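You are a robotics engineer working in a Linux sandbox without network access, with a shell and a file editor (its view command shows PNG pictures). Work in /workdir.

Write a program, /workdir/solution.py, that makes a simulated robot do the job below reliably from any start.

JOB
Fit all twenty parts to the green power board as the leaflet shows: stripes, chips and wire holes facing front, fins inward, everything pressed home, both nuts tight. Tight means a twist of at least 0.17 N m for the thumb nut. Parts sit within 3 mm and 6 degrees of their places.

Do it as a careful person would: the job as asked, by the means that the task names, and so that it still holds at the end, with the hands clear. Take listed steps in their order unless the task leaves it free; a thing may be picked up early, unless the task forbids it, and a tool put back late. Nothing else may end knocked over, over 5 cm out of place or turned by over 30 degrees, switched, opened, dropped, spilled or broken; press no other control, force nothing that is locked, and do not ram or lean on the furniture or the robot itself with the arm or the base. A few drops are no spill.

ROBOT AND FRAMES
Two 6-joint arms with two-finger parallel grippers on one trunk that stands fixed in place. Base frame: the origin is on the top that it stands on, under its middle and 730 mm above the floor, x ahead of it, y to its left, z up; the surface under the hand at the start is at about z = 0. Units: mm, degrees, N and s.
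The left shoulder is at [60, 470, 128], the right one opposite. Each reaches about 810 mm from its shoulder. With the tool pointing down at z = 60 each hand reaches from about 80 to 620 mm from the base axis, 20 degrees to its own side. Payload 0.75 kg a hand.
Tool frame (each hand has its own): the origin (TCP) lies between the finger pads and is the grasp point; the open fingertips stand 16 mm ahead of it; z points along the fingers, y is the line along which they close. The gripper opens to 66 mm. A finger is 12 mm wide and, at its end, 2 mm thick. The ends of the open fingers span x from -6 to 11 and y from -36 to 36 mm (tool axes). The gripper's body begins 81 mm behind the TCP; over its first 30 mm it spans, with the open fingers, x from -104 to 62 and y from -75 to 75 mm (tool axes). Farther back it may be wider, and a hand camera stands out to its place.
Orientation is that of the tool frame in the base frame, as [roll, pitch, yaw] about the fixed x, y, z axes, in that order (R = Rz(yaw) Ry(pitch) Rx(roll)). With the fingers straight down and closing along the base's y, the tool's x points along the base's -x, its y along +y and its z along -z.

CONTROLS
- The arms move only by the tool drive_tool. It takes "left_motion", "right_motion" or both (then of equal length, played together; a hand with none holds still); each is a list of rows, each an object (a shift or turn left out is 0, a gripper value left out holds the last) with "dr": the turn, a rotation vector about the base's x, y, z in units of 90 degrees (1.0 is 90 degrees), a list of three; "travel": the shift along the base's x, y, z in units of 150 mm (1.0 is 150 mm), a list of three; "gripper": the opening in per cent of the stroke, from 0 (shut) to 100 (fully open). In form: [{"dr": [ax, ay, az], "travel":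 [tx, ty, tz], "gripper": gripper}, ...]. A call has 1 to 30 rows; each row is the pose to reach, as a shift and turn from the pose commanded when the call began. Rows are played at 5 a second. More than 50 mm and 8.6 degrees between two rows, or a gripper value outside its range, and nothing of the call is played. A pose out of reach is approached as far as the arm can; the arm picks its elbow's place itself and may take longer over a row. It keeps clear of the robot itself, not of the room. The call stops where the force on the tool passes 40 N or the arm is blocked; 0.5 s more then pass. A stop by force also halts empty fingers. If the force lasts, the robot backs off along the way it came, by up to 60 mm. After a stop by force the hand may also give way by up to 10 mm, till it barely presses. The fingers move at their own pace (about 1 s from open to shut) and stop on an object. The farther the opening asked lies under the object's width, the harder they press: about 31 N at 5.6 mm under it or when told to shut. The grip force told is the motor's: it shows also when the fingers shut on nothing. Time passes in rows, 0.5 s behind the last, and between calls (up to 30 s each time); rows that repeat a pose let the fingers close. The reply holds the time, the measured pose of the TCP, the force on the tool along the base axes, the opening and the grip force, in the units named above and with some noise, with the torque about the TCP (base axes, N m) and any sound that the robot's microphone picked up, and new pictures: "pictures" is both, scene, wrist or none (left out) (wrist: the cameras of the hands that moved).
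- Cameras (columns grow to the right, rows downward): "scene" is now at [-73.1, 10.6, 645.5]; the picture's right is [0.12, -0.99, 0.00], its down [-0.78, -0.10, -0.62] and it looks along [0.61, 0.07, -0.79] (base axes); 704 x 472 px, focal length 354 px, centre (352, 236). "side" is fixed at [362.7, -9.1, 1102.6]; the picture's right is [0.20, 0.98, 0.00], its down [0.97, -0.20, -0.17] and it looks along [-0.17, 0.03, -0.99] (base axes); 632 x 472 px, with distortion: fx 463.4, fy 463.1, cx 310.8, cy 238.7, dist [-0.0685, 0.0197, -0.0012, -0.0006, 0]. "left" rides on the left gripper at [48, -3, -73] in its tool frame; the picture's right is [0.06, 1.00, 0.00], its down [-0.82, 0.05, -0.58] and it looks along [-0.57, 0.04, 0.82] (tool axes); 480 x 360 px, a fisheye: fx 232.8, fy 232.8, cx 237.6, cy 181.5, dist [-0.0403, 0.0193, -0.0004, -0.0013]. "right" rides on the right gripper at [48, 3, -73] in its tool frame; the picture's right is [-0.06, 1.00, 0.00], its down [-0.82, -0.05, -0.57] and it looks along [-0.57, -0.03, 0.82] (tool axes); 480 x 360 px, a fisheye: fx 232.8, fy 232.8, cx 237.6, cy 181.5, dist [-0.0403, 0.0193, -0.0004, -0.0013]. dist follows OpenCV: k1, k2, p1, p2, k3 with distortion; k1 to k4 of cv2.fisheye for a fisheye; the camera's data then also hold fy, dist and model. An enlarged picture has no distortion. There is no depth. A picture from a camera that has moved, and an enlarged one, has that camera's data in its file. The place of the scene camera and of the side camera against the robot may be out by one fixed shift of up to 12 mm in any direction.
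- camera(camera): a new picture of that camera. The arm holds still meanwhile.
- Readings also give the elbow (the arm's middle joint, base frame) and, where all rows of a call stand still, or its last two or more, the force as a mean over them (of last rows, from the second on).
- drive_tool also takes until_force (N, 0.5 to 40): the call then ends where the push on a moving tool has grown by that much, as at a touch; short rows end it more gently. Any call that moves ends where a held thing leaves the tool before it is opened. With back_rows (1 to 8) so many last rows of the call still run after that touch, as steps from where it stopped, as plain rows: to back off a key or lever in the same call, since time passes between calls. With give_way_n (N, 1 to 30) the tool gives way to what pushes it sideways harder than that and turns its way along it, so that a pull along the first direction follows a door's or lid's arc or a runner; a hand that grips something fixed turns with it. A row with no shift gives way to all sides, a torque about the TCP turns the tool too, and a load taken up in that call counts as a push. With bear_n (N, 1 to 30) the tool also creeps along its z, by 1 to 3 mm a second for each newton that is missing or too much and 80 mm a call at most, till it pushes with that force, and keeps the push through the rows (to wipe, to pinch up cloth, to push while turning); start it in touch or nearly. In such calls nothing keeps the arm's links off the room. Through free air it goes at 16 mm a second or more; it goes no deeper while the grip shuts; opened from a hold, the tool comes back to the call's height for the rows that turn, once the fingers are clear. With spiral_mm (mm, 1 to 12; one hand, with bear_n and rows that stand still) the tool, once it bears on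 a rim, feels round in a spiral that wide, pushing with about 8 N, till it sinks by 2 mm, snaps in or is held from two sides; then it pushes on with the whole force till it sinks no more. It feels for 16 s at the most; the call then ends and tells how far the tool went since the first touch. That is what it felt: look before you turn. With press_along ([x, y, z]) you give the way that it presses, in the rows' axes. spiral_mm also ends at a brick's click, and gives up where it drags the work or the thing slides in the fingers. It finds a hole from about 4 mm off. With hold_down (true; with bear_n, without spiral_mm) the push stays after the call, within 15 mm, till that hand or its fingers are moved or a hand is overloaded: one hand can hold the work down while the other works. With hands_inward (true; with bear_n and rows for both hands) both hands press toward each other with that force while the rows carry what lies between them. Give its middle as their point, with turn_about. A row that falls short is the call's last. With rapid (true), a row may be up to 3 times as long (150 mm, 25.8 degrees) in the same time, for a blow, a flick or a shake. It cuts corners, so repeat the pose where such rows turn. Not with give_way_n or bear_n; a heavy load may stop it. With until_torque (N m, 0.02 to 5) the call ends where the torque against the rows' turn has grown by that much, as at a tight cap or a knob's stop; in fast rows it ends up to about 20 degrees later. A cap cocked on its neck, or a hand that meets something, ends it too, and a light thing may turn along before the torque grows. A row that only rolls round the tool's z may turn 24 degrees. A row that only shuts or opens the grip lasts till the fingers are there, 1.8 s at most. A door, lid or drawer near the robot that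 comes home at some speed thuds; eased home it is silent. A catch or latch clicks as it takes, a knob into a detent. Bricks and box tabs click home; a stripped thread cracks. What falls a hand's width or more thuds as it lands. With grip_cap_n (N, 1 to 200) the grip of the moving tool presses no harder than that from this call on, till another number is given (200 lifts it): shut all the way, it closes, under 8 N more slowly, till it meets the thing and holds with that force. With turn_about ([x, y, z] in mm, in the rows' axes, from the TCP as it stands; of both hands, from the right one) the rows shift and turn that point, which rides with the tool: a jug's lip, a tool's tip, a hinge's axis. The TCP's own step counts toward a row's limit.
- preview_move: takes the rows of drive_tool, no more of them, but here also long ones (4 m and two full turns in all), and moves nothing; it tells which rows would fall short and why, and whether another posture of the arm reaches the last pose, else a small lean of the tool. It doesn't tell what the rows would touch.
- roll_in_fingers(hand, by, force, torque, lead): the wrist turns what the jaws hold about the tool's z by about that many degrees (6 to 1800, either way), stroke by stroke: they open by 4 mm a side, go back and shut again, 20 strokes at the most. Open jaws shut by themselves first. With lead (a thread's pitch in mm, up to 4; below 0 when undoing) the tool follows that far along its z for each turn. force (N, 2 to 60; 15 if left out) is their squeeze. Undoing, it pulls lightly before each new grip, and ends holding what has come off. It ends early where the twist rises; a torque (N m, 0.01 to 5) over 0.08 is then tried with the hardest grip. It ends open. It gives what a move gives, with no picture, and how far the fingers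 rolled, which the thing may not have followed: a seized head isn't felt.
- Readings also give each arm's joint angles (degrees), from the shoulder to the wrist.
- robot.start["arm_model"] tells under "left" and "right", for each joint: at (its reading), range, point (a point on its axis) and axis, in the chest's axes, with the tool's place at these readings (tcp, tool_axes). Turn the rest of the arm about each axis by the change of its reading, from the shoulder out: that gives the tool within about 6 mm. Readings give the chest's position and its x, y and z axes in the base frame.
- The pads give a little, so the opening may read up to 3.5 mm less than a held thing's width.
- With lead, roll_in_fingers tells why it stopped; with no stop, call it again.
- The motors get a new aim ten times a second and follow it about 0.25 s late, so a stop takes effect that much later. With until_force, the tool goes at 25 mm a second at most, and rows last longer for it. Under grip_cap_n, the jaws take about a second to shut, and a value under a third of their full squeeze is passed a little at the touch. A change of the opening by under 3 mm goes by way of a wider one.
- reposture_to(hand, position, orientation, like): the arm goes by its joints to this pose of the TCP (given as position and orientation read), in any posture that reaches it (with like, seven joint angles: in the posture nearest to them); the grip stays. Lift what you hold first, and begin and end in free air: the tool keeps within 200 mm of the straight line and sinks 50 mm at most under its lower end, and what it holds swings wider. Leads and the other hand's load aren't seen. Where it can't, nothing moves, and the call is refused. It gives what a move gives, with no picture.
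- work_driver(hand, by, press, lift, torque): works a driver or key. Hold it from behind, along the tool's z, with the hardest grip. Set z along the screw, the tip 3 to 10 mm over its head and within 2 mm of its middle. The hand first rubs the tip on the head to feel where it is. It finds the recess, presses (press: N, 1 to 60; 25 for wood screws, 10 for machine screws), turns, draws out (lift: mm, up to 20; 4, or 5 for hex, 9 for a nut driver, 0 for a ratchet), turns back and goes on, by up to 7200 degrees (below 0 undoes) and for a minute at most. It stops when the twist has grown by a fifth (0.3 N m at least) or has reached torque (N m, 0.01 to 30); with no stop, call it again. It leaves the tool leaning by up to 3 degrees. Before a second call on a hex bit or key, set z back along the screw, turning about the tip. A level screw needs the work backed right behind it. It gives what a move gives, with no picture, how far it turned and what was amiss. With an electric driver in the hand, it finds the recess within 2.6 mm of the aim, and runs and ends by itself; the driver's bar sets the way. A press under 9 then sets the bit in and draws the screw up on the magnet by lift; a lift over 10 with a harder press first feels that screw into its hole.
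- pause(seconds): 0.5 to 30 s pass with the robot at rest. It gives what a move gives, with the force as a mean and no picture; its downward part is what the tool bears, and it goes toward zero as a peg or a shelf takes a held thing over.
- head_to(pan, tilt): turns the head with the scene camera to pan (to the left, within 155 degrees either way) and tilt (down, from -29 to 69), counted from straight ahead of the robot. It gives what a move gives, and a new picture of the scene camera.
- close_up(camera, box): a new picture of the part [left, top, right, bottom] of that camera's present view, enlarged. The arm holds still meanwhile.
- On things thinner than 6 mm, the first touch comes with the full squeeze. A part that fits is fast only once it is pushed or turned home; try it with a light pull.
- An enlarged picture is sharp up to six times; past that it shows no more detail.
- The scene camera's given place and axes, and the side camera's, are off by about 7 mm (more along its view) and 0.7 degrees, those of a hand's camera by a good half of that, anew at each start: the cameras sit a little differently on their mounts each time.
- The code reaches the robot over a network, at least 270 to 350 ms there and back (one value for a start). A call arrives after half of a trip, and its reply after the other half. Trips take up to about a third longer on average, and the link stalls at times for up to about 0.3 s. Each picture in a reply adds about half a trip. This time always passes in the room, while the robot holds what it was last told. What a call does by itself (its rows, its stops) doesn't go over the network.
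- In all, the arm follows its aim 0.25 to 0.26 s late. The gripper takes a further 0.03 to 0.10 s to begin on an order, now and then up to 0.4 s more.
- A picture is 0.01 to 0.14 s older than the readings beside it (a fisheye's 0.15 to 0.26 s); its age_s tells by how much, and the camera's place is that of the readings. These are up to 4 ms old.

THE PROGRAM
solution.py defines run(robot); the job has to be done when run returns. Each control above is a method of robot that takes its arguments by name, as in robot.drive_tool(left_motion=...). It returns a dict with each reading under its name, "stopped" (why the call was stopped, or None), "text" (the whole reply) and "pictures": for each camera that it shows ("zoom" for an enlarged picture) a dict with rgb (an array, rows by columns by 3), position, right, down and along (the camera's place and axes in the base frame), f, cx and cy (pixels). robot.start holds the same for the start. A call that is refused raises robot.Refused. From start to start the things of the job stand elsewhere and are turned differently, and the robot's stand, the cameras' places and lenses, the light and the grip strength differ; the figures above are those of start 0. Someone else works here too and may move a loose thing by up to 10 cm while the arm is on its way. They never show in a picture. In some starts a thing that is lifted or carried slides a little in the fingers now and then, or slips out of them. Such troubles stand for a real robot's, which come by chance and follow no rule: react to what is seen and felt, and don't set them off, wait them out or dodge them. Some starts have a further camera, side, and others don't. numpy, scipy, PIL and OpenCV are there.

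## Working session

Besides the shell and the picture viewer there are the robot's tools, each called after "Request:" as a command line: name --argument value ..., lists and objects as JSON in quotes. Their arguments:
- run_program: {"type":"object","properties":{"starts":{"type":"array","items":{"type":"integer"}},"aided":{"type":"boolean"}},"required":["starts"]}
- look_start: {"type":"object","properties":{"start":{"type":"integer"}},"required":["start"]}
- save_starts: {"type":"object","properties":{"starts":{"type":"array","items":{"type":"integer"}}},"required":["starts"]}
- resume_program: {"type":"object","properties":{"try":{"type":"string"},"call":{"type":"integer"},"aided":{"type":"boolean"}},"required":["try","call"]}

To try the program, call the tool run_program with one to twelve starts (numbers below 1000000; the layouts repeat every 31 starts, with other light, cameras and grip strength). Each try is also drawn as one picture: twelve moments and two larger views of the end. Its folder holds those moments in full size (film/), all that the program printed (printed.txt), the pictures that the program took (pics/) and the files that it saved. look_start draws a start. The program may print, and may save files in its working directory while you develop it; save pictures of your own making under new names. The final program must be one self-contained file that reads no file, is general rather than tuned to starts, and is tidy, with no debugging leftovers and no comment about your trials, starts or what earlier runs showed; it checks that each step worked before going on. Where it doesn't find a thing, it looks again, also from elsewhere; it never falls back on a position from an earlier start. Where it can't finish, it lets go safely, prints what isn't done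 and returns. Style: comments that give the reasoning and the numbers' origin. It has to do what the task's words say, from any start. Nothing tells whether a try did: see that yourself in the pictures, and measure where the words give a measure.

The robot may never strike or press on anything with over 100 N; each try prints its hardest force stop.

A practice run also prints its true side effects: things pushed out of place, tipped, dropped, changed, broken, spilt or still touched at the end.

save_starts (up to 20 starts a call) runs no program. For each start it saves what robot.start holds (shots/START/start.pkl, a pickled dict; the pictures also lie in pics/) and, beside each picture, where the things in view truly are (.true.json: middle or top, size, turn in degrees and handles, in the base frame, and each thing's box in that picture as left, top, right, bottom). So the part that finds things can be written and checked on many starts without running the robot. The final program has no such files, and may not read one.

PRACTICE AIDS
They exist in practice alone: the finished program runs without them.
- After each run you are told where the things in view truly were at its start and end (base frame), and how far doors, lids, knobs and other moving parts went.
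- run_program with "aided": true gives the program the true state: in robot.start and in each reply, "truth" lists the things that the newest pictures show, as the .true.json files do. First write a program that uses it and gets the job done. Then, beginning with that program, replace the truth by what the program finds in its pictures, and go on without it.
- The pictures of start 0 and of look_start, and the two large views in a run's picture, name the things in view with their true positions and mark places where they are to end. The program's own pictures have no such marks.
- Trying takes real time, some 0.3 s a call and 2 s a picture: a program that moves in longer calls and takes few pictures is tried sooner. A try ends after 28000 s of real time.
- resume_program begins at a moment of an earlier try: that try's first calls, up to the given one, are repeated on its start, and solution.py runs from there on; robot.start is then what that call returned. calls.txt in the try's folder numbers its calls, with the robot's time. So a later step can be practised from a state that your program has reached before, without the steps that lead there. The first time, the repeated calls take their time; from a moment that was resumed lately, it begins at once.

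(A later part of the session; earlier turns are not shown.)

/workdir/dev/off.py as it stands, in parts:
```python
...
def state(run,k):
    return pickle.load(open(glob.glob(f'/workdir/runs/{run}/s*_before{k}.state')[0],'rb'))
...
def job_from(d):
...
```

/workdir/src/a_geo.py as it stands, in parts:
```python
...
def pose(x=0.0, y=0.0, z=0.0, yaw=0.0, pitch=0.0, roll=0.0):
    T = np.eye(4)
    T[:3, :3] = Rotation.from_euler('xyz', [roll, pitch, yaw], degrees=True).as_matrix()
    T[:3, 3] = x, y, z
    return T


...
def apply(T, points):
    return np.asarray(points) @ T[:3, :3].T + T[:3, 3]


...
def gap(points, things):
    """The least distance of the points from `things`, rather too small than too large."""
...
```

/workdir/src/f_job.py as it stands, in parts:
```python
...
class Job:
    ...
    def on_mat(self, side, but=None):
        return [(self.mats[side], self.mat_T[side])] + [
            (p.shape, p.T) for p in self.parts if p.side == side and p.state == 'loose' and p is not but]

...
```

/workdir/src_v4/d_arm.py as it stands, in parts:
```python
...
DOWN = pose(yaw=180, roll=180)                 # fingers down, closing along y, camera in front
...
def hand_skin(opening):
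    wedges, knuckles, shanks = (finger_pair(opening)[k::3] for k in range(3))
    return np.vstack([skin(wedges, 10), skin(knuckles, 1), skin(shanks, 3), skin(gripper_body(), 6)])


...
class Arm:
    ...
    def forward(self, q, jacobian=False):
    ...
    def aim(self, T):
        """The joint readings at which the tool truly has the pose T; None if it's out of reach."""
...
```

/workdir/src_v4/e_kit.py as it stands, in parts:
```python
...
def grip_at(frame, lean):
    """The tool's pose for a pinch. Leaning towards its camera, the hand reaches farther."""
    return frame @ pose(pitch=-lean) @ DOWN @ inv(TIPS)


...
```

```bash
cd /workdir; cat src/f_job.py; cat src/z_dbg.py
```

```text
# ------------------------------------------------------------------------------------------------
# The job. All poses are in one world frame: the base frame as the head's camera sees it, levelled
# on the board.
# ------------------------------------------------------------------------------------------------

CLEAR = 108.0              # height at which things cross the table; the highest part ends at 90
ROLL = 150.0               # how far the wrist rolls either way in a stroke; its stops lie at 175
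TIGHT = 0.34               # N m: twice the twist asked for, since the reading holds the wrist's friction too


class Job:
    def __init__(self, robot):
        self.link = Link(robot)
        self.arms = {side: Arm(self.link, side) for side in ('left', 'right')}
        self.parts = kit()
        self.board, self.board_T = Shape(board()), None
        self.mats = {'left': Shape(mat(125, 122.5)), 'right': Shape(mat(100, 110))}
        self.mat_T = {}
        self.head = self.eye = None

    def dump(self):  #DBG
        return dict(arms={s: {k: v for k, v in a.__dict__.items() if k not in ('link', 'held')} for s, a in self.arms.items()}, held={s: a.held and ([p.shape for p in self.parts].index(a.held[0]), a.held[1]) for s, a in self.arms.items()}, parts=[(p.T, p.state) for p in self.parts], rest={k: getattr(self, k) for k in ('board_T', 'mat_T', 'head', 'eye')}, n=DBG.n)  #DBG

    # What stands where

    def on_mat(self, side, but=None):
        return [(self.mats[side], self.mat_T[side])] + [
            (p.shape, p.T) for p in self.parts if p.side == side and p.state == 'loose' and p is not but]

    def on_board(self, but=None):
        return [(self.board, self.board_T)] + [
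            (p.shape.blank, p.T) for p in self.parts if p.state == 'fitted' and p is not but]

    def head_view(self, points):
        """An enlarged picture of the head's camera that holds the points."""
        p = apply(inv(self.eye), points)
        pixels = self.head['f'] * p[:, :2] / p[:, 2:] + (self.head['cx'], self.head['cy'])
        return View(self.link.close_up('scene', pixels, self.head['size'], self.head['size'] / 6), self.eye)

    def park(self, arm):
        """Up and outward, where the arm hides neither the board nor a mat from the head."""
        self.rise(arm)
        arm.move(pose(350, 500 if arm.side == 'left' else -500, 280) @ DOWN, opening=40)

    def survey(self):
        for arm in self.arms.values():
            self.park(arm)
            arm.measure_mount()
        picture = self.link.call('head_to', pan=0, tilt=56)['pictures']['scene']
        self.head = {k: picture[k] for k in ('f', 'cx', 'cy')} | {'size': np.array(picture['rgb'].shape[1::-1])}
        self.eye = camera_pose(picture)

        T = self.search([(self.board, np.eye(4))], pose(340, 40, BOARD_HEIGHT), 110, range(-12, 13, 4), [3, 3, 10, 1, 1, 2])
        # The head's camera errs mostly along its view, and the board is level at a known height.
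        ray = T[:3, 3] - self.eye[:3, 3]
        self.board_T = pose(*(T[:3, 3] + ray * (BOARD_HEIGHT - T[2, 3]) / ray[2]), yaw_of(T))
        self.eye = self.board_T @ inv(T) @ self.eye
        for side, y in (('left', 385), ('right', -290)):
            packed = [p for p in self.parts if p.side == side]
            things = [(self.mats[side], np.eye(4))] + [(p.shape, p.rest) for p in packed]
            T = self.search(things, pose(330, y, MAT_HEIGHT), 140, range(-48, 49, 4), [3, 3, 0.5, 0.1, 0.1, 3])
            self.mat_T[side] = pose(*T[:2, 3], MAT_HEIGHT, yaw_of(T))
            for part in packed:
                part.T = self.mat_T[side] @ part.rest
        note('board', unstep(self.board_T), {k: unstep(v) for k, v in self.mat_T.items()})  #DBG

    def search(self, things, about, reach, yaws, doubt):
        """The pose of a group of things that stands within `reach` of the pose `about`."""
        def placed(T):
            return [(shape, T @ own) for shape, own in things]

        view = self.head_view(corners(things[0][0], about, reach) * (1, 1, 0))
        for _, move in find(view, placed(about), about, reach, yaws, 3.0)[:3]:
            T = move @ about
            close = self.head_view(np.vstack([corners(shape, own, 8) for shape, own in placed(T)]))
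            fit = Fit([close], placed(T), [], T, doubt)
            dbg_fit('search', fit, close)  #DBG
            if fit.quality > 0.55:
                return fit.move @ T
        raise Trouble('not found')

    # Getting about

    def lowest(self, arm, tool):
        return min(corners(shape, T)[:, 2].min() if k else (T @ TIPS)[2, 3] - 4
                   for k, (shape, T) in enumerate(arm.carried(tool)))

    def rise(self, arm, height=CLEAR):
        tool = arm.tool()
        short = height - self.lowest(arm, tool)
        if short > 8:
            arm.move(raised(tool, short + 4), pace=25)

    def travel(self, arm, T, opening=None, height=CLEAR):
        """Up, across and down to T."""
        self.rise(arm, height)
        short = height - self.lowest(arm, T)
        if short > 8:
            arm.move(raised(T, short), opening)
            return arm.move(T, pace=25)
        return arm.move(T, opening)

    def first_bearings(self, arm):
        """Looks at the board and at the mat from high enough for any error of the readings."""
        for things, T in ((self.on_board(), self.board_T @ pose(-40, 60 if arm.side == 'left' else -60)),
                          (self.on_mat(arm.side), self.mat_T[arm.side])):
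            arm.move(pose(*(T[:3, 3] + (-40, 0, 160))) @ DOWN, opening=FULL_OPENING)
            if not arm.take_bearings(things, T):
                raise Trouble('no bearings')

    # Measuring parts

    def measure_part(self, arm, part, others, T, pivot, doubt, view=None):
        """Fits a part, thought to be at T, in the given picture of the hand's camera or in a close one."""
        tool = arm.tool()
        view = view or arm.view(apply(inv(tool), corners(part.shape, T, 4)))
        fit = Fit([view], [(part.shape, T)], others + arm.carried(tool)[:1], pivot, doubt)
        dbg_fit('part', fit, view)  #DBG
        return fit

    def measure_hold(self, arm, part, others, doubt):
        """Finds how the part sits in the fingers. It may have slid, or pivoted between them."""
        tool = arm.tool()
        T = tool @ arm.held[1]
        view = arm.view(apply(inv(tool), corners(part.shape, T, 6)))
        for doubt in (doubt, [2.5, 1, 5, 2, 6, 2], [3, 1, 6, 2, 16, 2]):
            fit = self.measure_part(arm, part, others, T, tool @ TIPS, doubt, view)
            if fit.quality > 0.55:
                arm.held = (part.shape, inv(tool) @ fit.move @ T)
                note('  hold', unstep(inv(TIPS) @ arm.held[1] @ part.planned @ TIPS))  #DBG
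                return
        raise Trouble('it is not seen in the fingers')

    def sits(self, arm, part):
        """Whether the hand's camera shows the part at its place. Its holes leave it little play but in height."""
        place = self.board_T @ raised(part.place, part.stop if arm.held else 0)
        view = arm.take_bearings(self.on_board(), pose(*place[:2, 3], BOARD_HEIGHT))
        if not view:
            raise Trouble('no bearings')
        fit = self.measure_part(arm, part, self.on_board(part), place, place, [0.5, 0.5, 2, 2, 2, 2], view)
        note('  SITS' if arm.held else 'RESULT', part.name, 'q%.2f' % fit.quality, fit.step)  #DBG
        return fit.quality > 0.55 and norm(fit.step[:2]) < 2 and fit.step[2] < 2.3 and norm(fit.step[3:]) < 5

    # Choosing a grip

    def grips(self, part):
        """The grips that suit a part both where it stands and at its place, the best first."""
        arm, place, found = self.arms[part.side], self.board_T @ part.place, []
        around = [(part.T, 14, self.on_mat(part.side, part)), (place, 8, self.on_board(part))]
        for rank, (width, frame) in enumerate(part.pinches):
            for half, lean in itertools.product((0, 180), (0,) if part.stop else (0, 8, 15, 22, 30, -8, -15, -22, -30)):
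                grip = grip_at(frame @ pose(yaw=half), lean)
                joints = [arm.aim(raised(T, h) @ grip) for T in (part.T, place) for h in (0, CLEAR + 8 - T[2, 3])]
                if any(q is None for q in joints):
                    continue
                room = min(gap(apply(T @ grip, hand_skin(round(width + play))), things) for T, play, things in around)
                # A nearly straight elbow makes the hand hard to steer; a lean tips the part when pressing.
                elbow, wrist = min(joints[0][2], joints[2][2]), max(abs(q[5]) for q in joints)
                cost = (1.5 * rank + 0.1 * abs(lean) + 2 * max(0, 5 - room) + 0.25 * max(0, 50 - elbow)
                        + 0.02 * max(0, wrist - 90))
                if room > 0 and wrist < 168:
                    found.append((cost, grip, width, (round(yaw_of(frame)) + half, lean, round(float(room), 1), round(elbow))))
        return sorted(found, key=lambda f: f[0])

    def choose_grip(self, part):
        arm = self.arms[part.side]
        for _, grip, width, tag in self.grips(part):
            if arm.clears_itself(part.T @ grip):
                note('GRIP', part.name, tag)  #DBG
                return grip, width
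        raise Trouble('no grip reaches it')

    # Fine moves

    def home_in(self, arm, goal, frame, aside, tries=3):
        """Moves until `frame`, a pose in the tool frame, is within `aside` of `goal` and 2 mm of its height."""
        for _ in range(tries):
            arm.move(goal @ inv(frame), pace=12)
            miss = unstep(inv(goal) @ arm.tool() @ frame)
            if norm(miss[:2]) < aside and abs(miss[2]) < 2:
                break

    def sight(self, arm, part):
        """Looks at the mat and at the part that is to be picked from it."""
        view = arm.take_bearings(self.on_mat(part.side), pose(*part.T[:3, 3]))
        if not view:
            raise Trouble('no bearings')
        fit = self.measure_part(arm, part, self.on_mat(part.side, part), part.T, part.T, [1.5, 1.5, 0.3, 0.2, 0.2, 2], view)
        return fit

    def pick(self, part):
        arm = self.arms[part.side]
        grip, width = self.choose_grip(part)
        part.planned = grip  #DBG
        over, opening = part.top - (grip @ TIPS)[2, 3], min(width + 14, FULL_OPENING)
        self.travel(arm, raised(part.T @ grip, over + 24), opening)
        fit = self.sight(arm, part)
        if fit.quality < 0.55:
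            raise Trouble('not where it stood')
        part.T = fit.move @ part.T
        goal = pose(*(part.T @ grip @ TIPS)[:3, 3])
        frame = inv(part.T @ grip) @ goal
        self.home_in(arm, raised(goal, 9), frame, 3)
        self.sight(arm, part)
        self.home_in(arm, goal, frame, 1.3)
        arm.grip(0)
        gripped = arm.tool()
        off = unstep(inv(part.T @ grip @ TIPS) @ gripped @ TIPS) * (1, 0, 1, 0, 1, 0)
        arm.held, part.state = (part.shape, inv(grip @ TIPS @ step(off) @ inv(TIPS))), 'held'
        note('  shut', off, 'width', width, arm.get('opening'))  #DBG
        arm.move(raised(gripped, 25), pace=8, free=False)
        self.check_hold(arm)
        # The mats are light: a part that binds in its hole takes its mat along.
        view = arm.view()
        fit = Fit([view], self.on_mat(part.side), arm.carried(arm.tool()), pose(*part.T[:3, 3]), [1.5, 1.5, 2, 0.7, 0.7, 0.7])
        dbg_fit('stayed', fit, view)  #DBG
        if fit.quality < 0.5 or norm(fit.step[:3]) > 8 or norm(fit.step[3:]) > 3.5:
            arm.move(gripped, pace=8, free=False)
            arm.grip(opening)
            arm.held, part.state = None, 'loose'
            raise Trouble('its mat came along')

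    def check_hold(self, arm):
        if arm.get('opening') < 0.3:
            raise Trouble('lost from the fingers')

    def sight_place(self, arm, part, doubt):
        self.check_hold(arm)
        if not arm.take_bearings(self.on_board(), pose(*(self.board_T @ part.place)[:2, 3], BOARD_HEIGHT)):
            raise Trouble('no bearings')
        self.measure_hold(arm, part, self.on_board(), doubt)

    def bring(self, part):
        arm, place = self.arms[part.side], self.board_T @ part.place
        self.travel(arm, raised(place, part.travel + 24) @ inv(arm.held[1]))
        self.sight_place(arm, part, [1.5, 0.8, 3, 1.5, 3, 1.5])

    def miss(self, arm, part):
        return unstep(inv(self.board_T @ part.place) @ arm.tool() @ arm.held[1])

    def sink(self, arm, part):
        """Lowers the part step by step till it is home or stands on something. Gives its height then."""
        height = self.miss(arm, part)[2]
        while True:
            goal = max(height - 7, part.stop - 1)
            arm.move(raised(self.board_T @ part.place, goal) @ inv(arm.held[1]), pace=5, free=False)
            before, height = height, self.miss(arm, part)[2]
            note('    sink', self.miss(arm, part), arm.get('force'))  #DBG
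            if height < part.stop + 1 or before - height < 2 or height - goal > 4:
                return height

    def snapped(self):
        """A part snaps as it goes home, and pops if it is pulled out again."""
        return self.link.heard.rfind('snap') > self.link.heard.rfind('pop')

    def press_home(self, arm, part):
        """Presses a part that has found its holes. A clip takes 12 to 15 N, other parts next to nothing."""
        home = raised(arm.tool(), min(0, part.stop - self.miss(arm, part)[2]))
        for force in (12, 18, 25) if part.snaps else (6, 14):
            if not self.snapped():
                arm.press(home, force, arm.held[1][:3, 3])
                note('    pressed', force, self.miss(arm, part), arm.get('mean force'), self.link.heard)  #DBG
            if self.snapped() or not part.snaps:
                arm.slacken()
                if self.snapped() or self.sits(arm, part):
                    return True
        return False

    def insert(self, part):
        arm, place = self.arms[part.side], self.board_T @ part.place
        self.link.heard = ''
        for spiral in (3, 4, 5, 4):
            self.home_in(arm, raised(place, part.travel + 8), arm.held[1], 2)
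            self.sight_place(arm, part, [0.7, 0.5, 1.5, 1, 1.5, 1])
            self.home_in(arm, raised(place, part.travel + 4), arm.held[1], 0.8, 4)
            if self.sink(arm, part) > part.travel - 2.5 and not self.snapped():
                arm.drive([arm.command] * 3, bear_n=15 if part.snaps else 9, spiral_mm=spiral, press_along=[0, 0, -1])
                note('    SPIRAL', self.miss(arm, part))  #DBG
                if not self.snapped() and part.stop + 4 < self.miss(arm, part)[2] < part.travel - 2:
                    self.sink(arm, part)
            self.check_hold(arm)
            if (self.snapped() or self.miss(arm, part)[2] < part.travel - 1.5) and self.press_home(arm, part):
                return
            note('    RETRY')  #DBG
            arm.move(raised(arm.tool(), part.travel + 12 - self.miss(arm, part)[2]), pace=6, free=False)
            self.sight_place(arm, part, [1.5, 0.8, 3, 1.5, 3, 1.5])
        raise Trouble('would not go in')

    def stroke(self, arm):
        """Turns the gripped nut as far as the wrist goes. Tells whether it became tight."""
        twist = 0.0
        while arm.joints()[5] > 8 - ROLL and arm.get('opening') > 15:
            if twist < 0.1 and not arm.roll(ROLL + arm.joints()[5], until_torque=0.15)['stopped']:
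                break
            # A stop may have other causes, so the twist is read while the nut is turned on slowly.
            arm.roll(8, pace=3)
            twist, before = arm.get('ft_torque')[2], twist
            note('    twist', twist, arm.joints()[5], arm.get('opening'))  #DBG
            if min(twist, before) > TIGHT:
                return True
        return False

    def screw(self, part):
        """Runs the nut down with strokes of the wrist. The robot's own rolling wanders off so low a nut."""
        arm, place = self.arms[part.side], self.board_T @ part.place
        height, arm.held = part.stop, None
        for _ in range(16):
            tight = self.stroke(arm)
            arm.slacken(opening=34)
            if not tight:
                arm.roll(arm.joints()[5] - ROLL)
            view = arm.take_bearings(self.on_board(), pose(*place[:2, 3], BOARD_HEIGHT))
            T = raised(place, height)
            fit = self.measure_part(arm, part, self.on_board(), T, T, [0.3, 0.3, 1.5, 0.5, 0.5, 0.1], view)
            height += fit.step[2]
            note('    nut at %.2f' % height, tight)  #DBG
            if tight and height < 1.2:
                return
            # The nut has to lie on the wrist's axis, which passes a little beside the fingertips' middle.
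            goal = pose(*apply(place, (0, 0, height + 6.5)), yaw_of(arm.tool() @ DOWN))
            self.home_in(arm, goal, pose(z=TIPS[2, 3]) @ DOWN, 1.2, 4)
            arm.grip(0)
            arm.slacken()
        raise Trouble('would not screw down')

    def let_go(self, part):
        arm, part.T = self.arms[part.side], self.board_T @ part.place
        if arm.held:
            arm.grip(min(arm.get('opening') + 9, FULL_OPENING))
        arm.held, part.state = None, 'fitted'
        arm.move(raised(arm.tool(), part.T[2, 3] + part.top + 12 - (arm.tool() @ TIPS)[2, 3]), pace=10, free=False)
        if not self.sits(arm, part):
            raise Trouble('it does not sit right')
import pickle as _pk, time as _tm
from PIL import Image as _Im, ImageDraw as _Dr
np.set_printoptions(precision=2, suppress=True, linewidth=200)
class DBG:
    data = []; n = 0; pics = 0; t = 0.0; save = True; log = open('log.txt', 'w')
def note(*a):
    print(DBG.n, '%.0fs' % DBG.t, *a, file=DBG.log, flush=True)
def dbg_call(name, kw, r):
    DBG.n += 1; DBG.t = r.get('time_s', DBG.t)
    if name in ('close_up', 'camera', 'head_to', 'preview_move'):
        if r.get('heard'): note('   heard', r['heard'])
        return
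    h = kw.get('hand') or ('left' if 'left_motion' in kw else 'right')
    opts = {k: v for k, v in kw.items() if not k.endswith('_motion')}
    note('  ', name[:5], h[0], len(kw.get(h + '_motion', [])), opts or '', r[h + '_position'], 'F', r[h + '_force'], 'o', r[h + '_opening'], r[h + '_gripper_force'], r['stopped'] or '', *[f'{k}={v}' for k, v in r.items() if not k.startswith(('left_', 'right_', 'chest', 'head', 'text', 'time_s', 'stopped', 'pictures')) and 'joints allow' not in k], *([r[h + '_mean force']] if h + '_mean force' in r and 'bear_n' in kw else []))
def dbg_fit(tag, fit, view, extra=''):
    note('  fit', tag, 'q%.2f' % fit.quality, fit.count, fit.step, extra if len(extra) else '', '+-', fit.error)
    if DBG.save:
        _pk.dump(dict(T=view.T, f=view.f, centre=view.centre, traces=[(t.pixels.astype(np.float32)) for t in getattr(fit, 'traces', [])], borne=getattr(fit, 'borne', None), rgb=cv2.imencode('.jpg', view.raw[..., ::-1], [1, 93])[1]), open(f'f{DBG.n:04d}_{tag}.pkl', 'wb'))
def dbg_state(tag, obj):
    link = obj.link; robot = link.robot; link.robot = None; pics = link.reading.get('pictures'); rd = link.reading
    link.reading = {k: v for k, v in rd.items() if k != 'pictures'}
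    try: _pk.dump(obj.dump(), open(f's{DBG.n:04d}_{tag}.state', 'wb'))
    finally: link.robot = robot; link.reading = rd
IDS = {(386, 355): 0, (288, 387): 1, (282, 310): 2, (288, 304): 3, (327, 318): 4, (336, 382): 5, (301, 290): 6, (281, 311): 7, (311, 281): 8, (306, 285): 9, (326, 477): 10, (300, 292): 11}
def start_id(robot):
    p = robot.start['left_position']; k = min(IDS, key=lambda k: abs(k[0] - p[0]) + abs(k[1] - p[1])); return IDS[k]
_armlog = open('arm.txt', 'w')
def dbg_arm(arm, tag=0):
    q = arm.joints(); J = arm.forward(q, True)[1]; w = np.r_[arm.get('force'), arm.get('ft_torque')]
    tau = np.degrees(J[:3].T @ w[:3]) / 1000 + J[3:].T @ w[3:]
    print(DBG.n, int(arm.side == 'left'), tag, *np.r_[arm.commanded(), q, tau, w].round(3), file=_armlog, flush=True)
```

```bash
cd /workdir; ls; ls dev exp; cat dev/lg.sh; cat dev/show.py; cat dev/off.py; cat dev/loc.py; cat dev/lib.py; cat dev/res.py
```

```text
build.py
dev
exp
mont.py
pics
runs
shots
solution.py
src
src_v1
src_v2
src_v3
src_v4
start0
tmp
dev:
an1.py
an2.py
an3.py
an4.py
an5.py
an6.py
an7.py
f_board.py
f_board2.py
f_board3.py
f_fing.py
f_mat.py
f_mat2.py
f_mat3.py
hold.py
hyst.py
ids.txt
kin0.py
layout.py
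lg.sh
lib.py
loc.py
off.py
params.json
plot.py
qual.py
reach.py
res.py
show.py
snap.py
spi.py
vis0.py
x13.py
x_b.py
x_base.py
x_fuse.py
x_leaf.py

exp:
e1.py
e10.py
e11.py
e12.py
e13.py
e14.py
e2.py
e3.py
e4.py
e5.py
e6.py
e7.py
e8.py
e9.py
full.py
nogrip.py
stair.py
#!/bin/bash
# lg.sh run from to [grep -v pattern]
awk -v a=${2:-0} -v b=${3:-99999} '$1>=a && $1<=b' /workdir/runs/$1/log.txt | grep -v "${4:-  drive }" | sed -E 's/ \+- \[.*//; s/\[ +/[/g; s/ +\]/]/g; s/  +/ /g; s/([0-9]\.[0-9])[0-9]/\1/g; s/\. / /g; s/\.\]/]/g; s/ q0\.([0-9]) / q.\1 /' | cut -c1-${W:-150}
import sys,pickle,cv2,numpy as np,os
from PIL import Image,ImageDraw
def im(f,scale=1,gamma=.7,marks=True):
    d=pickle.load(open(f,'rb'));rgb=cv2.imdecode(d['rgb'],1)[...,::-1]
    I=Image.fromarray((255*(rgb/255)**gamma).astype(np.uint8)).resize((int(rgb.shape[1]*scale),int(rgb.shape[0]*scale)),Image.BICUBIC);D=ImageDraw.Draw(I)
    if marks and d['traces'] and d['borne'] is not None:
        for p,k in zip(np.vstack(d['traces'])*scale,d['borne']): D.rectangle([p[0]-.9,p[1]-.9,p[0]+.3,p[1]+.3],fill=(0,255,255) if k else (255,0,0))
    if rgb.shape[0]==rgb.shape[1]: I=I.rotate(180)
    ImageDraw.Draw(I).text((2,2),os.path.basename(f)[:-4],fill=(255,255,0));return I
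if __name__=='__main__':
    import glob
    from lib import sheet
    run=sys.argv[1];sc=float(sys.argv[2])
    sheet([im(f,sc,marks=not os.environ.get('RAW')) for n in sys.argv[3:] for f in sorted(glob.glob(f'/workdir/runs/{run}/f{int(n):04d}_*.pkl'))[-1:]],width=int(os.environ.get('W',1500)))
"""Offline access to saved fits of a run."""
from lib import *
import re
for _f in ('d_arm','e_kit'):
    exec(compile(open(f'/workdir/src/{_f}.py').read(),f'/workdir/src/{_f}.py','exec'))
def saved(f):
    d=pickle.load(open(f,'rb')); rgb=cv2.imdecode(d['rgb'],1)[...,::-1].copy()
    p=dict(rgb=rgb,f=d['f'],cx=d['centre'][0],cy=d['centre'][1]); v=View(p,d['T']); v.pic=p; v.name=f.split('runs/')[-1][:-4]; return v
def state(run,k):
    return pickle.load(open(glob.glob(f'/workdir/runs/{run}/s*_before{k}.state')[0],'rb'))
def vec(l): return np.array(re.search(r'\[([^\]]*)\]',l).group(1).split(),float)
def section(run,name):
    out=[];on=False
    for l in open(f'/workdir/runs/{run}/log.txt'):
        if ' GRIP ' in l: on=name in l
        if on: out.append(l)
    return out
def note(*a): pass
def dbg_fit(*a,**k): pass
exec(compile(open('/workdir/src/f_job.py').read(),'/workdir/src/f_job.py','exec'))
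def job_from(d):
    job=Job.__new__(Job); job.link=None; job.parts=kit(); job.board=Shape(board())
    job.mats={'left':Shape(mat(125,122.5)),'right':Shape(mat(100,110))}
    job.__dict__.update(d['rest']); job.arms={}
    for p,st in zip(job.parts,d['parts']): p.T,p.state=st[:2]
    for side,v in d['arms'].items():
        a=job.arms[side]=Arm.__new__(Arm); a.__dict__.update(v); a.held=None
    return job
from off import *
import time
WH={6:pins('choke'),7:pins('large'),12:[],19:tongue(0.87,21,BLUE)}
def test(s,k,nref,nnow,lost):
    run=f'/workdir/runs/028_start{s}/'
    d=pickle.load(open(sorted(f for f in glob.glob(run+'s*_head.state') if int(f.split('/s')[-1][:4])>=nnow)[0],'rb'))
    job=job_from(d); j0=job_from(state(f'028_start{s}',0))
    for i in lost: job.parts[i].state='lost'
    part=job.parts[k]; whole=Shape(part.shape.solids+WH[k])
    known=job.on_board()+job.on_mat('left')+job.on_mat('right')+[(Shape(table()),np.eye(4))]
    v=saved(run+f'f{nnow:04d}_head.pkl'); ref=saved(run+f'f{nref:04d}_head.pkl')
    gone=[(p.shape,p.T) for p,q in zip(j0.parts,job.parts) if q.state!='loose']
    t=time.time(); sp=list(spots(v,whole,known,(ref,gone))); print(part.name,'spots',np.array(sp).round().tolist(),'%.1fs'%(time.time()-t))
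    ways=ways_to_lie(whole); print(' ways',len(ways),sum(w[1] for w in ways))
    t=time.time(); G=guesses(v,whole,ways,sp[0],sp[0][2] if sp[0][2]<23 else 22,known,(ref,gone)); print(' guesses %.1fs'%(time.time()-t))
    fits=[]
    for T in G:
        f=Fit([v],[(whole,T)],known,pose(*apply(T,whole.middle)),[2,2,2,7,7,7]); fits.append((f.score,f,T))
        print('  q%.2f n%d s%.0f'%(f.quality,f.count,f.score),f.step,'up',(f.move@T)[2,:3])
    _,f,T=max(fits,key=lambda x:x[0])
    return overlay(v,[(whole,f.move@T)],known,scale=4,crop=True)
sheet([test(36,6,22,220,[6]),test(36,7,22,240,[6,7]),test(34,12,20,386,[12]),test(39,12,21,538,[12]),test(32,19,22,755,[19])],width=1500)
import json, os, sys, pickle, glob
import numpy as np
from PIL import Image, ImageDraw
PF='/workdir/dev/params.json'
PV=json.load(open(PF)) if os.path.exists(PF) else {}
USED={}
def P(n,d):
    USED[n]=d
    return PV.get(n,d)
for _f in ('a_geo','b_see','c_models'):
    exec(compile(open(f'/workdir/src/{_f}.py').read(),f'/workdir/src/{_f}.py','exec'))
np.set_printoptions(precision=2,suppress=True,linewidth=160)
def saveP(): json.dump({k:round(float(v),3) for k,v in PV.items()},open(PF,'w'),indent=0,sort_keys=True)
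def pic(path):
    path=path.replace('.png','')
    c=json.load(open(path+'.json')); c['rgb']=np.array(Image.open(path+'.png').convert('RGB'))
    return c
def view(path,T=None):
    c=pic(path); v=View(c,camera_pose(c) if T is None else T); v.name=os.path.basename(path); v.pic=c; return v
def overlay(v,things,others=[],scale=2,gamma=0.7,crop=False,rot=False):
    t=Trace(v,things,others,spacing=3,most=5000)
    im=Image.fromarray((255*(v.pic['rgb']/255)**gamma).astype(np.uint8)).resize(tuple(int(x) for x in v.size*scale),Image.BICUBIC)
    d=ImageDraw.Draw(im)
    if len(t.points):
        o,w=t.measure(5); ok=(w*(np.abs(o)<1.2)).max(1)>0.25
        for p,k in zip(t.pixels*scale,ok): d.rectangle([p[0]-.9,p[1]-.9,p[0]+.4,p[1]+.4],fill=(0,255,255) if k else (255,0,0))
        if crop:
            a=t.pixels.min(0)*scale-25;b=t.pixels.max(0)*scale+25; im=im.crop((*a.astype(int),*b.astype(int)))
    if rot: im=im.rotate(180)
    ImageDraw.Draw(im).text((2,2),v.name,fill=(255,255,0))
    return im
def sheet(ims,out='/workdir/tmp/m.png',width=1500):
    x=y=h=0;pos=[]
    for i in ims:
        if x+i.width>width and x: x=0;y+=h;h=0
        pos.append((x,y));x+=i.width;h=max(h,i.height)
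    W=Image.new('RGB',(max(p[0]+i.width for p,i in zip(pos,ims)),y+h))
    for p,i in zip(pos,ims): W.paste(i,p)
    W.save(out)
def bundle(obs,free,iters=(6,4,3,2,1.5,1,1,.8,.8),psig=1.5,verbose=True):
    """obs: dicts(view, make (-> solids, world frame), others, group (shared camera step), sigma, pivot)."""
    groups=[]
    for o in obs:
        if o['group'] not in groups: groups.append(o['group'])
    G=len(groups); n=len(free); acc={g:np.zeros(6) for g in groups}
    p0=np.array([PV.get(k,USED[k]) for k in free],float)
    for k,v in zip(free,p0): PV[k]=v
    for blur in iters:
        cache={}
        for o in obs:
            m=o['make']
            if m not in cache:
                sh=Shape(m()); D=[]
                for k in free:
                    PV[k]+=.01; D.append((np.vstack([s.points for s in m()])-sh.points)/.01); PV[k]-=.01
                cache[m]=(sh,np.array(D).reshape(n,-1,3))
        rows=[];offs=[];wts=[]
        for o in obs:
            sh,D=cache[o['make']]; v=o['view']; T=o.get('T',np.eye(4))
            t=Trace(v,[(sh,T)],o.get('others',[]),most=o.get('most',1500))
            if len(t.points)<10: continue
            J=np.zeros((len(t.points),6*G+n)); g=groups.index(o['group'])
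            J[:,6*g:6*g+6]=t.slopes(o['pivot'])
            e=t.source[0][t.edge]
            for j in range(n):
                d=(D[j][e[:,0]]*(1-t.share[:,None])+D[j][e[:,1]]*t.share[:,None])@T[:3,:3].T
                J[:,6*G+j]=((v.project(t.points+.01*d)-t.pixels)*t.normals).sum(1)/.01
            sc=o.get('scale',1)
            a,b=t.measure(int(max(5,4*max(iters))),folds=blur<.9);rows.append(J/sc);offs.append(a/sc);wts.append(b)
        J=np.vstack(rows);a=np.vstack(offs);b=np.vstack(wts)
        sig=np.r_[np.concatenate([next(o['sigma'] for o in obs if o['group']==g) for g in groups]),np.full(n,psig)]
        cen=-np.r_[np.concatenate([acc[g] for g in groups]),np.array([PV[k] for k in free])-p0]
        x=np.zeros(len(sig))
        for _ in range(8):
            gap=a-(J@x)[:,None]; pull=b*np.exp(-.5*(gap/blur)**2); tot=pull.sum(1)+.15
            H=(J*(.3*pull.sum(1)/tot/blur**2)[:,None]).T@J+np.diag(sig**-2.)
            x=x+np.linalg.solve(H,J.T@(.3*(pull*gap).sum(1)/tot/blur**2)-(x-cen)/sig**2)
        for o in obs:
            g=groups.index(o['group']); M=o['pivot']@step(x[6*g:6*g+6])@inv(o['pivot']); o['view'].T=inv(M)@o['view'].T
        for i,g in enumerate(groups): acc[g]+=x[6*i:6*i+6]
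        for j,k in enumerate(free): PV[k]+=x[6*G+j]
    sd=np.sqrt(np.diag(inv(H)))[6*G:]
    if verbose: print('  '.join(f'{k}={PV[k]:.2f}({s:.2f})' for k,s in zip(free,sd)))
def readpose(c):
    h=c['hand'];r=c['read']
    T=np.eye(4);T[:3,:3]=Rotation.from_euler('xyz',r[h+'_orientation'],degrees=True).as_matrix();T[:3,3]=r[h+'_position'];return T
def toolview(path):
    v=view(path); v.T=inv(readpose(v.pic))@v.T; v.open=v.pic['read'][v.pic['hand']+'_opening']; return v
def tri(items):
    A=np.zeros((3,3));b=np.zeros(3)
    for o,d in items:
        M=np.eye(3)-np.outer(d,d);A+=M;b+=M@o
    X=np.linalg.solve(A,b); return X,max(norm(np.cross(X-o,d)) for o,d in items)
import sys,re,glob,os
import numpy as np
run=sys.argv[1]
rows={}
for d in sorted(glob.glob(f'/workdir/runs/{run}_start*'),key=lambda s:int(s.split('start')[-1])):
    s=int(d.split('start')[-1])
    if not os.path.exists(d+'/log.txt'): continue
    for l in open(d+'/log.txt'):
        m=re.match(r'(\d+) \d+s RESULT (.*) q([\d.]+) \[(.*)\]',l)
        if m:
            v=np.array(m.group(4).split(),float); q=float(m.group(3))
            bad=q<0.55 or np.hypot(*v[:2])>1.3 or abs(v[2])>1 or np.abs(v[3:]).max()>2.5
            rows.setdefault(m.group(2),[]).append((s,m.group(1),q,v,bad))
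for k,r in rows.items():
    ok=[x for x in r if not x[4]]
    print(k,len(ok),'q%.2f-%.2f'%(min(x[2] for x in ok),max(x[2] for x in ok)) if ok else '', 'mean',np.mean([x[3] for x in ok],0).round(1) if ok else '','sd',np.std([x[3] for x in ok],0).round(1) if ok else '')
    for x in r:
        if x[4]: print('     s%d n%s q%.2f'%x[:3],x[3].round(1))
```

View /workdir/start0/pics/000_scene.png

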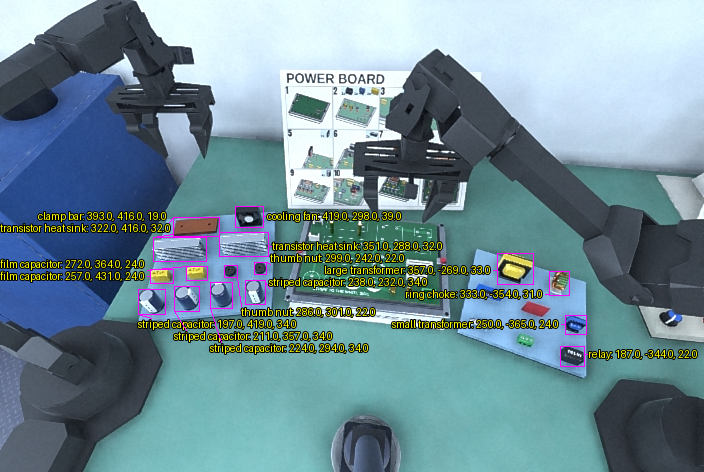

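```bash
cd /workdir; for s in 31 32 33 34 35 36 37 38 39 40 41 42; do echo "== $s"; grep -h "TROUBLE\|heard\|left the tool" runs/028_start$s/log.txt | grep -v "heard=a\? *\(click\|snap\)" | grep -i "TROUBLE\|thud\|left the" | cut -c1-220 | head -8; done; cat dev/ids.txt | head -20; tail -3 runs/028_start31/log.txt | cut -c1-200
```

```text
== 31
355 507s    drive l 3  [385.9, 71.3, 80.3] F [-2.1, 2.5, -1.2] o 0.0 23.1 stopped in row 1 (left hand): the held thing left the tool; the commanded pose is now the measured one
360 514s TROUBLE front heat sink lost from the fingers
697 986s TROUBLE striped capacitor 4 no grip reaches it
== 32
744 1128s TROUBLE blue card its mat came along
748 1134s TROUBLE blue card not where it stood
== 33
61 32s TROUBLE relay no grip reaches it
== 34
381 540s TROUBLE right thumb nut not where it stood
== 35
544 784s    drive l 3  [363.5, 48.4, 97.6] F [3.8, -6.7, 5.6] o 0.0 25.4 stopped in row 3 (left hand): the held thing left the tool; the commanded pose is now the measured one
554 797s TROUBLE right thumb nut would not screw down
== 36
211 294s    drive r 18  [453.3, -231.4, 127.7] F [9.3, 5.4, 0.3] o 0.0 25.4 stopped in row 9 (right hand): the held thing left the tool; the commanded pose is now the measured one
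213 298s TROUBLE ring choke lost from the fingers
230 325s    drive r 6  [466.4, -246.5, 145.7] F [-0.8, -0.6, -0.8] o 0.0 25.6 stopped in row 6 (right hand): the held thing left the tool; the commanded pose is now the measured one
233 331s TROUBLE large transformer lost from the fingers
== 37
== 38
== 39
507 719s    drive l 3  [409.4, 47.7, 101.2] F [-4.0, 4.8, -2.2] o 0.0 23.9 stopped in row 3 (left hand): the held thing left the tool; the commanded pose is now the measured one
532 751s TROUBLE right thumb nut would not screw down
== 40
== 41
245 378s TROUBLE ring choke out of reach
== 42
IDS = {(386, 355): 0, (288, 387): 1, (282, 310): 2, (288, 304): 3, (327, 318): 4, (336, 382): 5, (301, 290): 6, (281, 311): 7, (311, 281): 8, (306, 285): 9, (326, 477): 10, (300, 292): 11}
761 1091s     moved [-0.55  0.13 -1.98  0.36  0.51 -0.07] sag [-0.03  1.64 -0.04  0.05  0.37  0.07] 
762 1095s    drive r 17  [358.2, -494.3, 278.6] F [-2.3, 1.3, -4.4] o 40.2 0.1 
762 1095s     moved [ 1.5  -1.53 -4.84  0.03  1.2   0.01] sag [ 0.1   0.88  0.22 -0.12  0.02  0.14] far
```

```bash
cd /workdir; W=230 dev/lg.sh 028_start36 195 240 xxxx | grep -v "moved" | head -70
```

```text
195 268s drive r 7 [277.5, 10.5, 41.4] F [3.2, 7.8, 20.7] o 9.0 32.7 heard=snap
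195 268s pressed 12 [0.4 0.6 0.3 0.7 -0.1 0.0] [3.4 7.4 19.5] snap
196 270s drive r 6 [277.4, 10.5, 41.5] F [-1.1, -1.1, 1.0] o 9.0 33.3 
197 271s drive r 1 [277.5, 10.5, 41.6] F [-0.2, 0.7, -0.5] o 17.9 0.0 
198 273s drive r 4 [277.2, 9.4, 59.8] F [-0.6, -1.1, -3.7] o 17.9 0.0 
199 273s fit bearings q.8 579 [-0.2 0.1 0.0 -0.1 0.0 -0.0] [-0.2 0.1 0.0 -0.1 0.0 -0.0]
199 273s fit part q.7 69 [-0.1 0.1 1.0 -0.3 0.0 -0.4] 
199 273s RESULT fuse q.7 [-0.1 0.1 1.0 -0.3 0.0 -0.4]
199 273s GRIP ring choke (90, 8, 9.2, 54)
200 275s drive r 5 [277.0, 9.2, 128.0] F [-0.6, -1.5, -4.7] o 17.9 0.0 
201 280s drive r 18 [466.9, -328.7, 121.3] F [2.4, 1.3, 0.0] o 32.0 0.0 
202 281s drive r 3 [465.5, -329.6, 93.8] F [2.8, -0.6, 3.0] o 32.0 0.1 
203 281s fit bearings q.9 526 [-0.8 -0.9 1.7 -0.2 -0.0 -0.0] [-0.8 -0.9 1.7 -0.2 -0.0 -0.0]
203 281s fit part q.9 160 [-0.3 -0.0 0.0 0.0 0.1 0.5] 
204 284s drive r 6 [464.3, -329.8, 49.5] F [1.0, 0.8, 2.6] o 32.0 0.1 
205 284s fit bearings q.8 384 [-0.1 0.2 -0.0 0.2 0.0 0.2] [-0.1 0.2 -0.0 0.2 0.0 0.2]
205 284s fit part q.8 216 [0.0 0.2 -0.3 -0.0 0.0 -0.2] 
206 286s drive r 2 [463.6, -329.6, 40.4] F [0.9, 0.9, 3.5] o 32.0 0.0 
207 287s drive r 1 [463.7, -329.1, 39.6] F [1.7, 2.1, 8.1] o 17.6 33.0 
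207 287s shut [1.2 0 1.2 -0 0.0 0] width 18 17.6
208 289s drive r 6 [463.1, -329.1, 62.5] F [-1.2, -0.4, -5.8] o 17.6 33.3 
209 289s fit stayed q.9 210 [0.0 -0.1 0.0 -0.3 0.1 -0.2] 
210 291s drive r 5 [462.2, -328.5, 136.9] F [-0.6, 0.3, -5.4] o 17.6 33.3 
211 294s drive r 18 [453.3, -231.4, 127.7] F [9.3, 5.4, 0.3] o 0.0 25.4 stopped in row 9 (right hand): the held thing left the tool; the commanded pose is now the measured one
212 295s repos r 0 {'hand': 'right', 'position': [454.064832017797, -230.9733697580308, 141.369322895044], 'orientation': [-179.9761997127747, 6.62280309210285, -153.2206241968485], 'like': [31.6, 18.4, 0.0, 84.6, -0.9, 72.3, 5.0]
213 298s drive r 13 [431.1, -40.4, 73.0] F [-10.1, -11.2, -2.4] o 0.0 26.1 
213 298s TROUBLE ring choke lost from the fingers
215 300s drive r 4 [431.2, -42.3, 131.4] F [-10.0, -11.4, -4.8] o 0.0 26.1 
216 302s drive l 2 [345.7, 506.5, 281.3] F [7.0, 2.2, 4.2] o 39.8 0.2 
217 306s drive r 17 [356.0, -495.8, 282.3] F [0.6, 0.0, -5.6] o 40.2 0.0 
220 306s GRIP large transformer (90, 22, 19.0, 51)
221 312s drive r 18 [470.6, -247.7, 126.0] F [-7.4, -2.6, -1.6] o 56.2 0.1 
222 314s drive r 3 [471.8, -246.4, 97.2] F [3.0, 0.9, 3.0] o 56.2 0.0 
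223 314s fit bearings q.8 542 [-1.9 0.9 -0.3 0.4 -0.5 -0.0] [-1.9 0.9 -0.3 0.4 -0.5 -0.0]
223 314s fit part q.8 255 [-0.0 0.1 0.2 -0.1 -0.0 -0.3] 
224 316s drive r 6 [468.8, -245.3, 58.3] F [1.6, 0.9, 2.7] o 56.2 0.1 
225 316s fit bearings q.8 444 [0.0 -0.2 0.2 -0.7 0.1 -0.0] [0.0 -0.2 0.2 -0.7 0.1 -0.0]
225 316s fit part q.7 277 [-0.0 -0.1 -0.0 -0.1 0.0 0.1] 
226 318s drive r 2 [469.5, -244.0, 50.1] F [-7.3, -2.7, 1.9] o 56.2 0.1 
227 320s drive r 1 [469.5, -243.6, 49.7] F [-7.4, -2.3, 0.6] o 41.0 33.2 
227 320s shut [-0.0 -0 1.7 0 0.1 -0] width 41.5 41.0
228 322s drive r 6 [467.1, -244.7, 68.3] F [-0.5, -0.3, -7.4] o 41.0 32.4 
229 322s fit stayed q.9 196 [-0.5 -0.8 -1.4 -0.0 0.8 -0.1] 
230 325s drive r 6 [466.4, -246.5, 145.7] F [-0.8, -0.6, -0.8] o 0.0 25.6 stopped in row 6 (right hand): the held thing left the tool; the commanded pose is now the measured one
231 326s repos r 0 {'hand': 'right', 'position': [467.214061788248, -246.1637244789274, 157.1826303152308], 'orientation': [-179.6689482001266, 20.95438055382944, -94.9942396149688], 'like': [20.9, 15.9, 0.0, 87.0, 19.8, 69.9, -69
232 329s drive r 11 [416.9, 27.8, 138.0] F [-11.1, -13.5, -4.4] o 0.0 25.9 
233 331s drive r 6 [416.3, 29.0, 83.1] F [2.2, 2.7, 3.5] o 0.0 26.2 
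233 331s TROUBLE large transformer lost from the fingers
235 333s drive r 3 [416.2, 26.7, 144.4] F [-12.0, -13.6, -3.8] o 0.0 25.6 
236 334s drive l 2 [347.0, 506.1, 279.6] F [-5.9, -0.7, -5.7] o 39.8 0.1 
237 339s drive r 18 [359.9, -495.1, 275.3] F [-1.6, -0.5, -5.3] o 40.2 0.0 
```

```bash
cd /workdir/dev; python - <<'E'
from off import *
import time
for s in (31,33):
    d=state(f'028_start{s}',0); job=job_from(d)
    for side,a in job.arms.items():
        print(side,'rest',a.rest); print(np.c_[a.points,a.axes]); print(a.rest_tool[:3])
        T,J=a.forward(np.zeros(6),True); print('zero',T[:3])
    break
t=time.time()
for i in range(20): a.aim(pose(350,-100,60)@DOWN)
print((time.time()-t)/20)
p=job.parts[0]; t=time.time()
for i in range(20): gap(apply(p.T@grip_at(p.pinches[0][1],0),hand_skin(44)),job.on_mat('right',p))
print((time.time()-t)/20,len(hand_skin(44)))
E
cat params.json | tr -d '\n' | cut -c1-3000
```

```text
left rest [ 4.33 -3.25 90.07  0.07 93.79  4.27]
[[ 60.2  470.    79.9    0.     0.    -1.  ]
 [ 60.2  470.   127.9    0.08   1.     0.  ]
 [102.5  466.8  430.8    0.08   1.     0.  ]
 [301.6  451.7  441.9   -1.     0.08  -0.06]
 [401.2  444.2  447.5    0.08   1.    -0.  ]
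 [400.1  444.1  342.8    0.01   0.     1.  ]]
[[ -1.     0.    -0.01 399.2 ]
 [  0.     1.    -0.   444.1 ]
 [  0.01  -0.    -1.   247.8 ]]
zero [[  1.     0.    -0.   119.52]
 [ -0.     1.     0.   470.06]
 [  0.    -0.     1.   927.64]]
right rest [ 0.09 -3.87 99.06 -0.15 85.46  0.12]
[[  60.2  -470.     79.9     0.      0.      1.  ]
 [  60.2  -470.    127.9    -0.      1.      0.  ]
 [  99.3  -469.9   431.3    -0.      1.      0.  ]
 [ 298.5  -469.6   413.2     1.      0.     -0.09]
 [ 398.1  -469.5   404.2    -0.      1.     -0.  ]
 [ 396.9  -469.7   299.4    -0.01   -0.     -1.  ]]
[[  -1.      0.     -0.01  395.9 ]
 [   0.      1.     -0.   -470.  ]
 [   0.01   -0.     -1.    204.4 ]]
zero [[   1.     -0.     -0.    119.58]
 [   0.      1.     -0.   -470.02]
 [   0.      0.      1.    927.81]]
0.0008412599563598633
0.0008145332336425781 1488
{"at.barx": 93.056,"at.bary": 49.971,"at.bluex": -10.439,"at.bluey": 72.262,"at.cap1x": -97.782,"at.cap1y": 96.141,"at.cap2x": -97.729,"at.cap2y": 32.269,"at.cap3x": -97.762,"at.cap3y": -31.442,"at.cap4x": -97.844,"at.cap4y": -95.26,"at.chkx": 66.081,"at.chky": -52.034,"at.fanx": 93.015,"at.fany": -71.014,"at.film1x": -36.807,"at.film1y": 94.637,"at.film2x": -36.807,"at.film2y": 25.531,"at.fusex": -78.061,"at.fusey": 77.089,"at.fusez": 12.0,"at.hs1x": 21.205,"at.hs1y": 65.504,"at.hs2x": 21.325,"at.hs2y": -65.452,"at.lTx": 66.071,"at.lTy": 35.972,"at.nut1x": -36.75,"at.nut1y": -38.948,"at.nut2x": -36.735,"at.nut2y": -98.946,"at.redx": -14.342,"at.redy": -12.213,"at.relayx": -78.01,"at.relayy": -81.047,"at.sTx": -11.968,"at.sTy": -84.539,"at.termx": -78.09,"at.termy": -3.951,"bar.h": 9.0,"bar.hr": 3.0,"bar.hy": 30.0,"blue.c0": -6.256,"blue.c1": 14.092,"blue.cz0": 17.504,"blue.cz1": 25.696,"blue.h": 36.33,"blue.y": 25.809,"cap.b":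 1.2,"cap.d": 11.0,"cap.h": 44.5,"cap.r": 15.0,"cap.s": 27.5,"cap.s0": 3.0,"card.cx": -4.06,"card.t": 0.872,"chk.a": 2.689,"chk.b": 1.896,"chk.bb": 0.6,"chk.bh": 3.919,"chk.bx": 10.92,"chk.by": 17.962,"chk.cr": 16.3,"chk.cw": 7.5,"chk.i": 6.994,"chk.r": 17.985,"chk.t": 0.6,"chk.w": 8.879,"chk.z": 21.905,"cl.h": 12.0,"cl.s0": 20.1,"cl.s1": 22.0,"cl.sh": 10.0,"cl.sx": 2.9,"cl.x": -82.0,"cl.x0": 5.4,"cl.x1": 7.4,"cl.y": -64.0,"cl.y0": 11.7,"cl.y1": 17.3,"cl.z": 4.0,"f.far": -2.65,"f.fx": -16.417,"f.near": 7.888,"f.nx": 15.3,"f.ny": 3.629,"f.oy": 19.673,"fan.h": 50.0,"fan.hub": 9.0,"fan.w": 7.5,"film.h": 25.0,"fuse.c": 10.5,"fuse.l": 19.0,"fuse.r": 5.15,"fuse.t": 4.8,"g.b": 0.0,"g.h": 17.4,"g.x": 50.0,"g.x0": 19.2,"g.x1": 25.7,"g.x2": 28.7,"g.y": 125.0,"g.y0": 8.2,"g.y1": 11.0,"hs.back": 12.0,"hs.front": -12.0,"hs.h": 41.6,"hs.t0": 14.0,"hs.t1": 30.0,"hs.tx": 17.0,"hs.tz0": 12.0,"hs.tz1": 33.8,"hs.y": 45.0,"lT.b": 1.0,"lT.bb": 0.6,"lT.bh": 5.012,"lT.bx": 22.028,"lT.by": 21.527,"lT.c0": 8.819,"lT.c1": 38.942,"lT.cb": 5.0,"lT.cx": 20.725,"lT.cy": 17.879,"lT.h": 44.05,"lT.tx": 7.007,"lT.ty": 27.11,"lT.x": 10.669,"lT.y": 27.107,"lT.z": 4.865,"mat.Lx": 125.035,"mat.Ly": 122.526,"mat.Rx": 100.05,"mat.Ry": 110.045,"mat.z": -10.197,"nut.h": 15.8,"nut.hole": 2.9,"nut.r": 11.5,"nut.z": 5.5,"pcb.capa": 127.0,"pcb.capr": 15.8,"pcb.cx": 11.8,"pcb.cy": 18.8,"pcb.fx": 8.3,"pcb.fy": 16.8,"pcb.hole": 1.35,"pcb.hx": 12.8,"pcb.hy": 45.8,"pcb.line": 0.4,"pcb.lx": 22.8,"pcb.ly": 27.8,"pcb.ring": 3.0,"pcb.rx": 10.8,"pcb.ry": 15.8,"pcb.sx": 13.3,"pcb.sy": 14.3,"pcb.x": 100.0,"pcb.y": 140.0,"post.h": 39.0,"post.r": 4.2,"post.s": 2.5,"post.top": 62.5,"post.x": 50.0,"post.y0": 30.0,"post.y1": 90.0,"red.c0": -4.864,"red.c1": 10.841,"red.cz0": 17.301,"red.cz1": 25.48,"red.h": 36.314,"red.y": 19.823,"relay.b":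 1.0,"relay.h": 22.0,"relay.x": 10.0,"relay.y": 15.0,"s.h": 10.0,"s.hx": 5.0,"s.wx": 3.7,"s.wy": 4.5,"sT.b": 1.0,"sT.bb": 0.6,"sT.bh": 4.925,"sT.bx": 12.45,"sT.by": 10.732,"sT.c0": 8.815,"sT.c1": 19.851,"sT.cb": 2.466,"sT.cx": 11.736,"sT.cy": 8.937,"s
```

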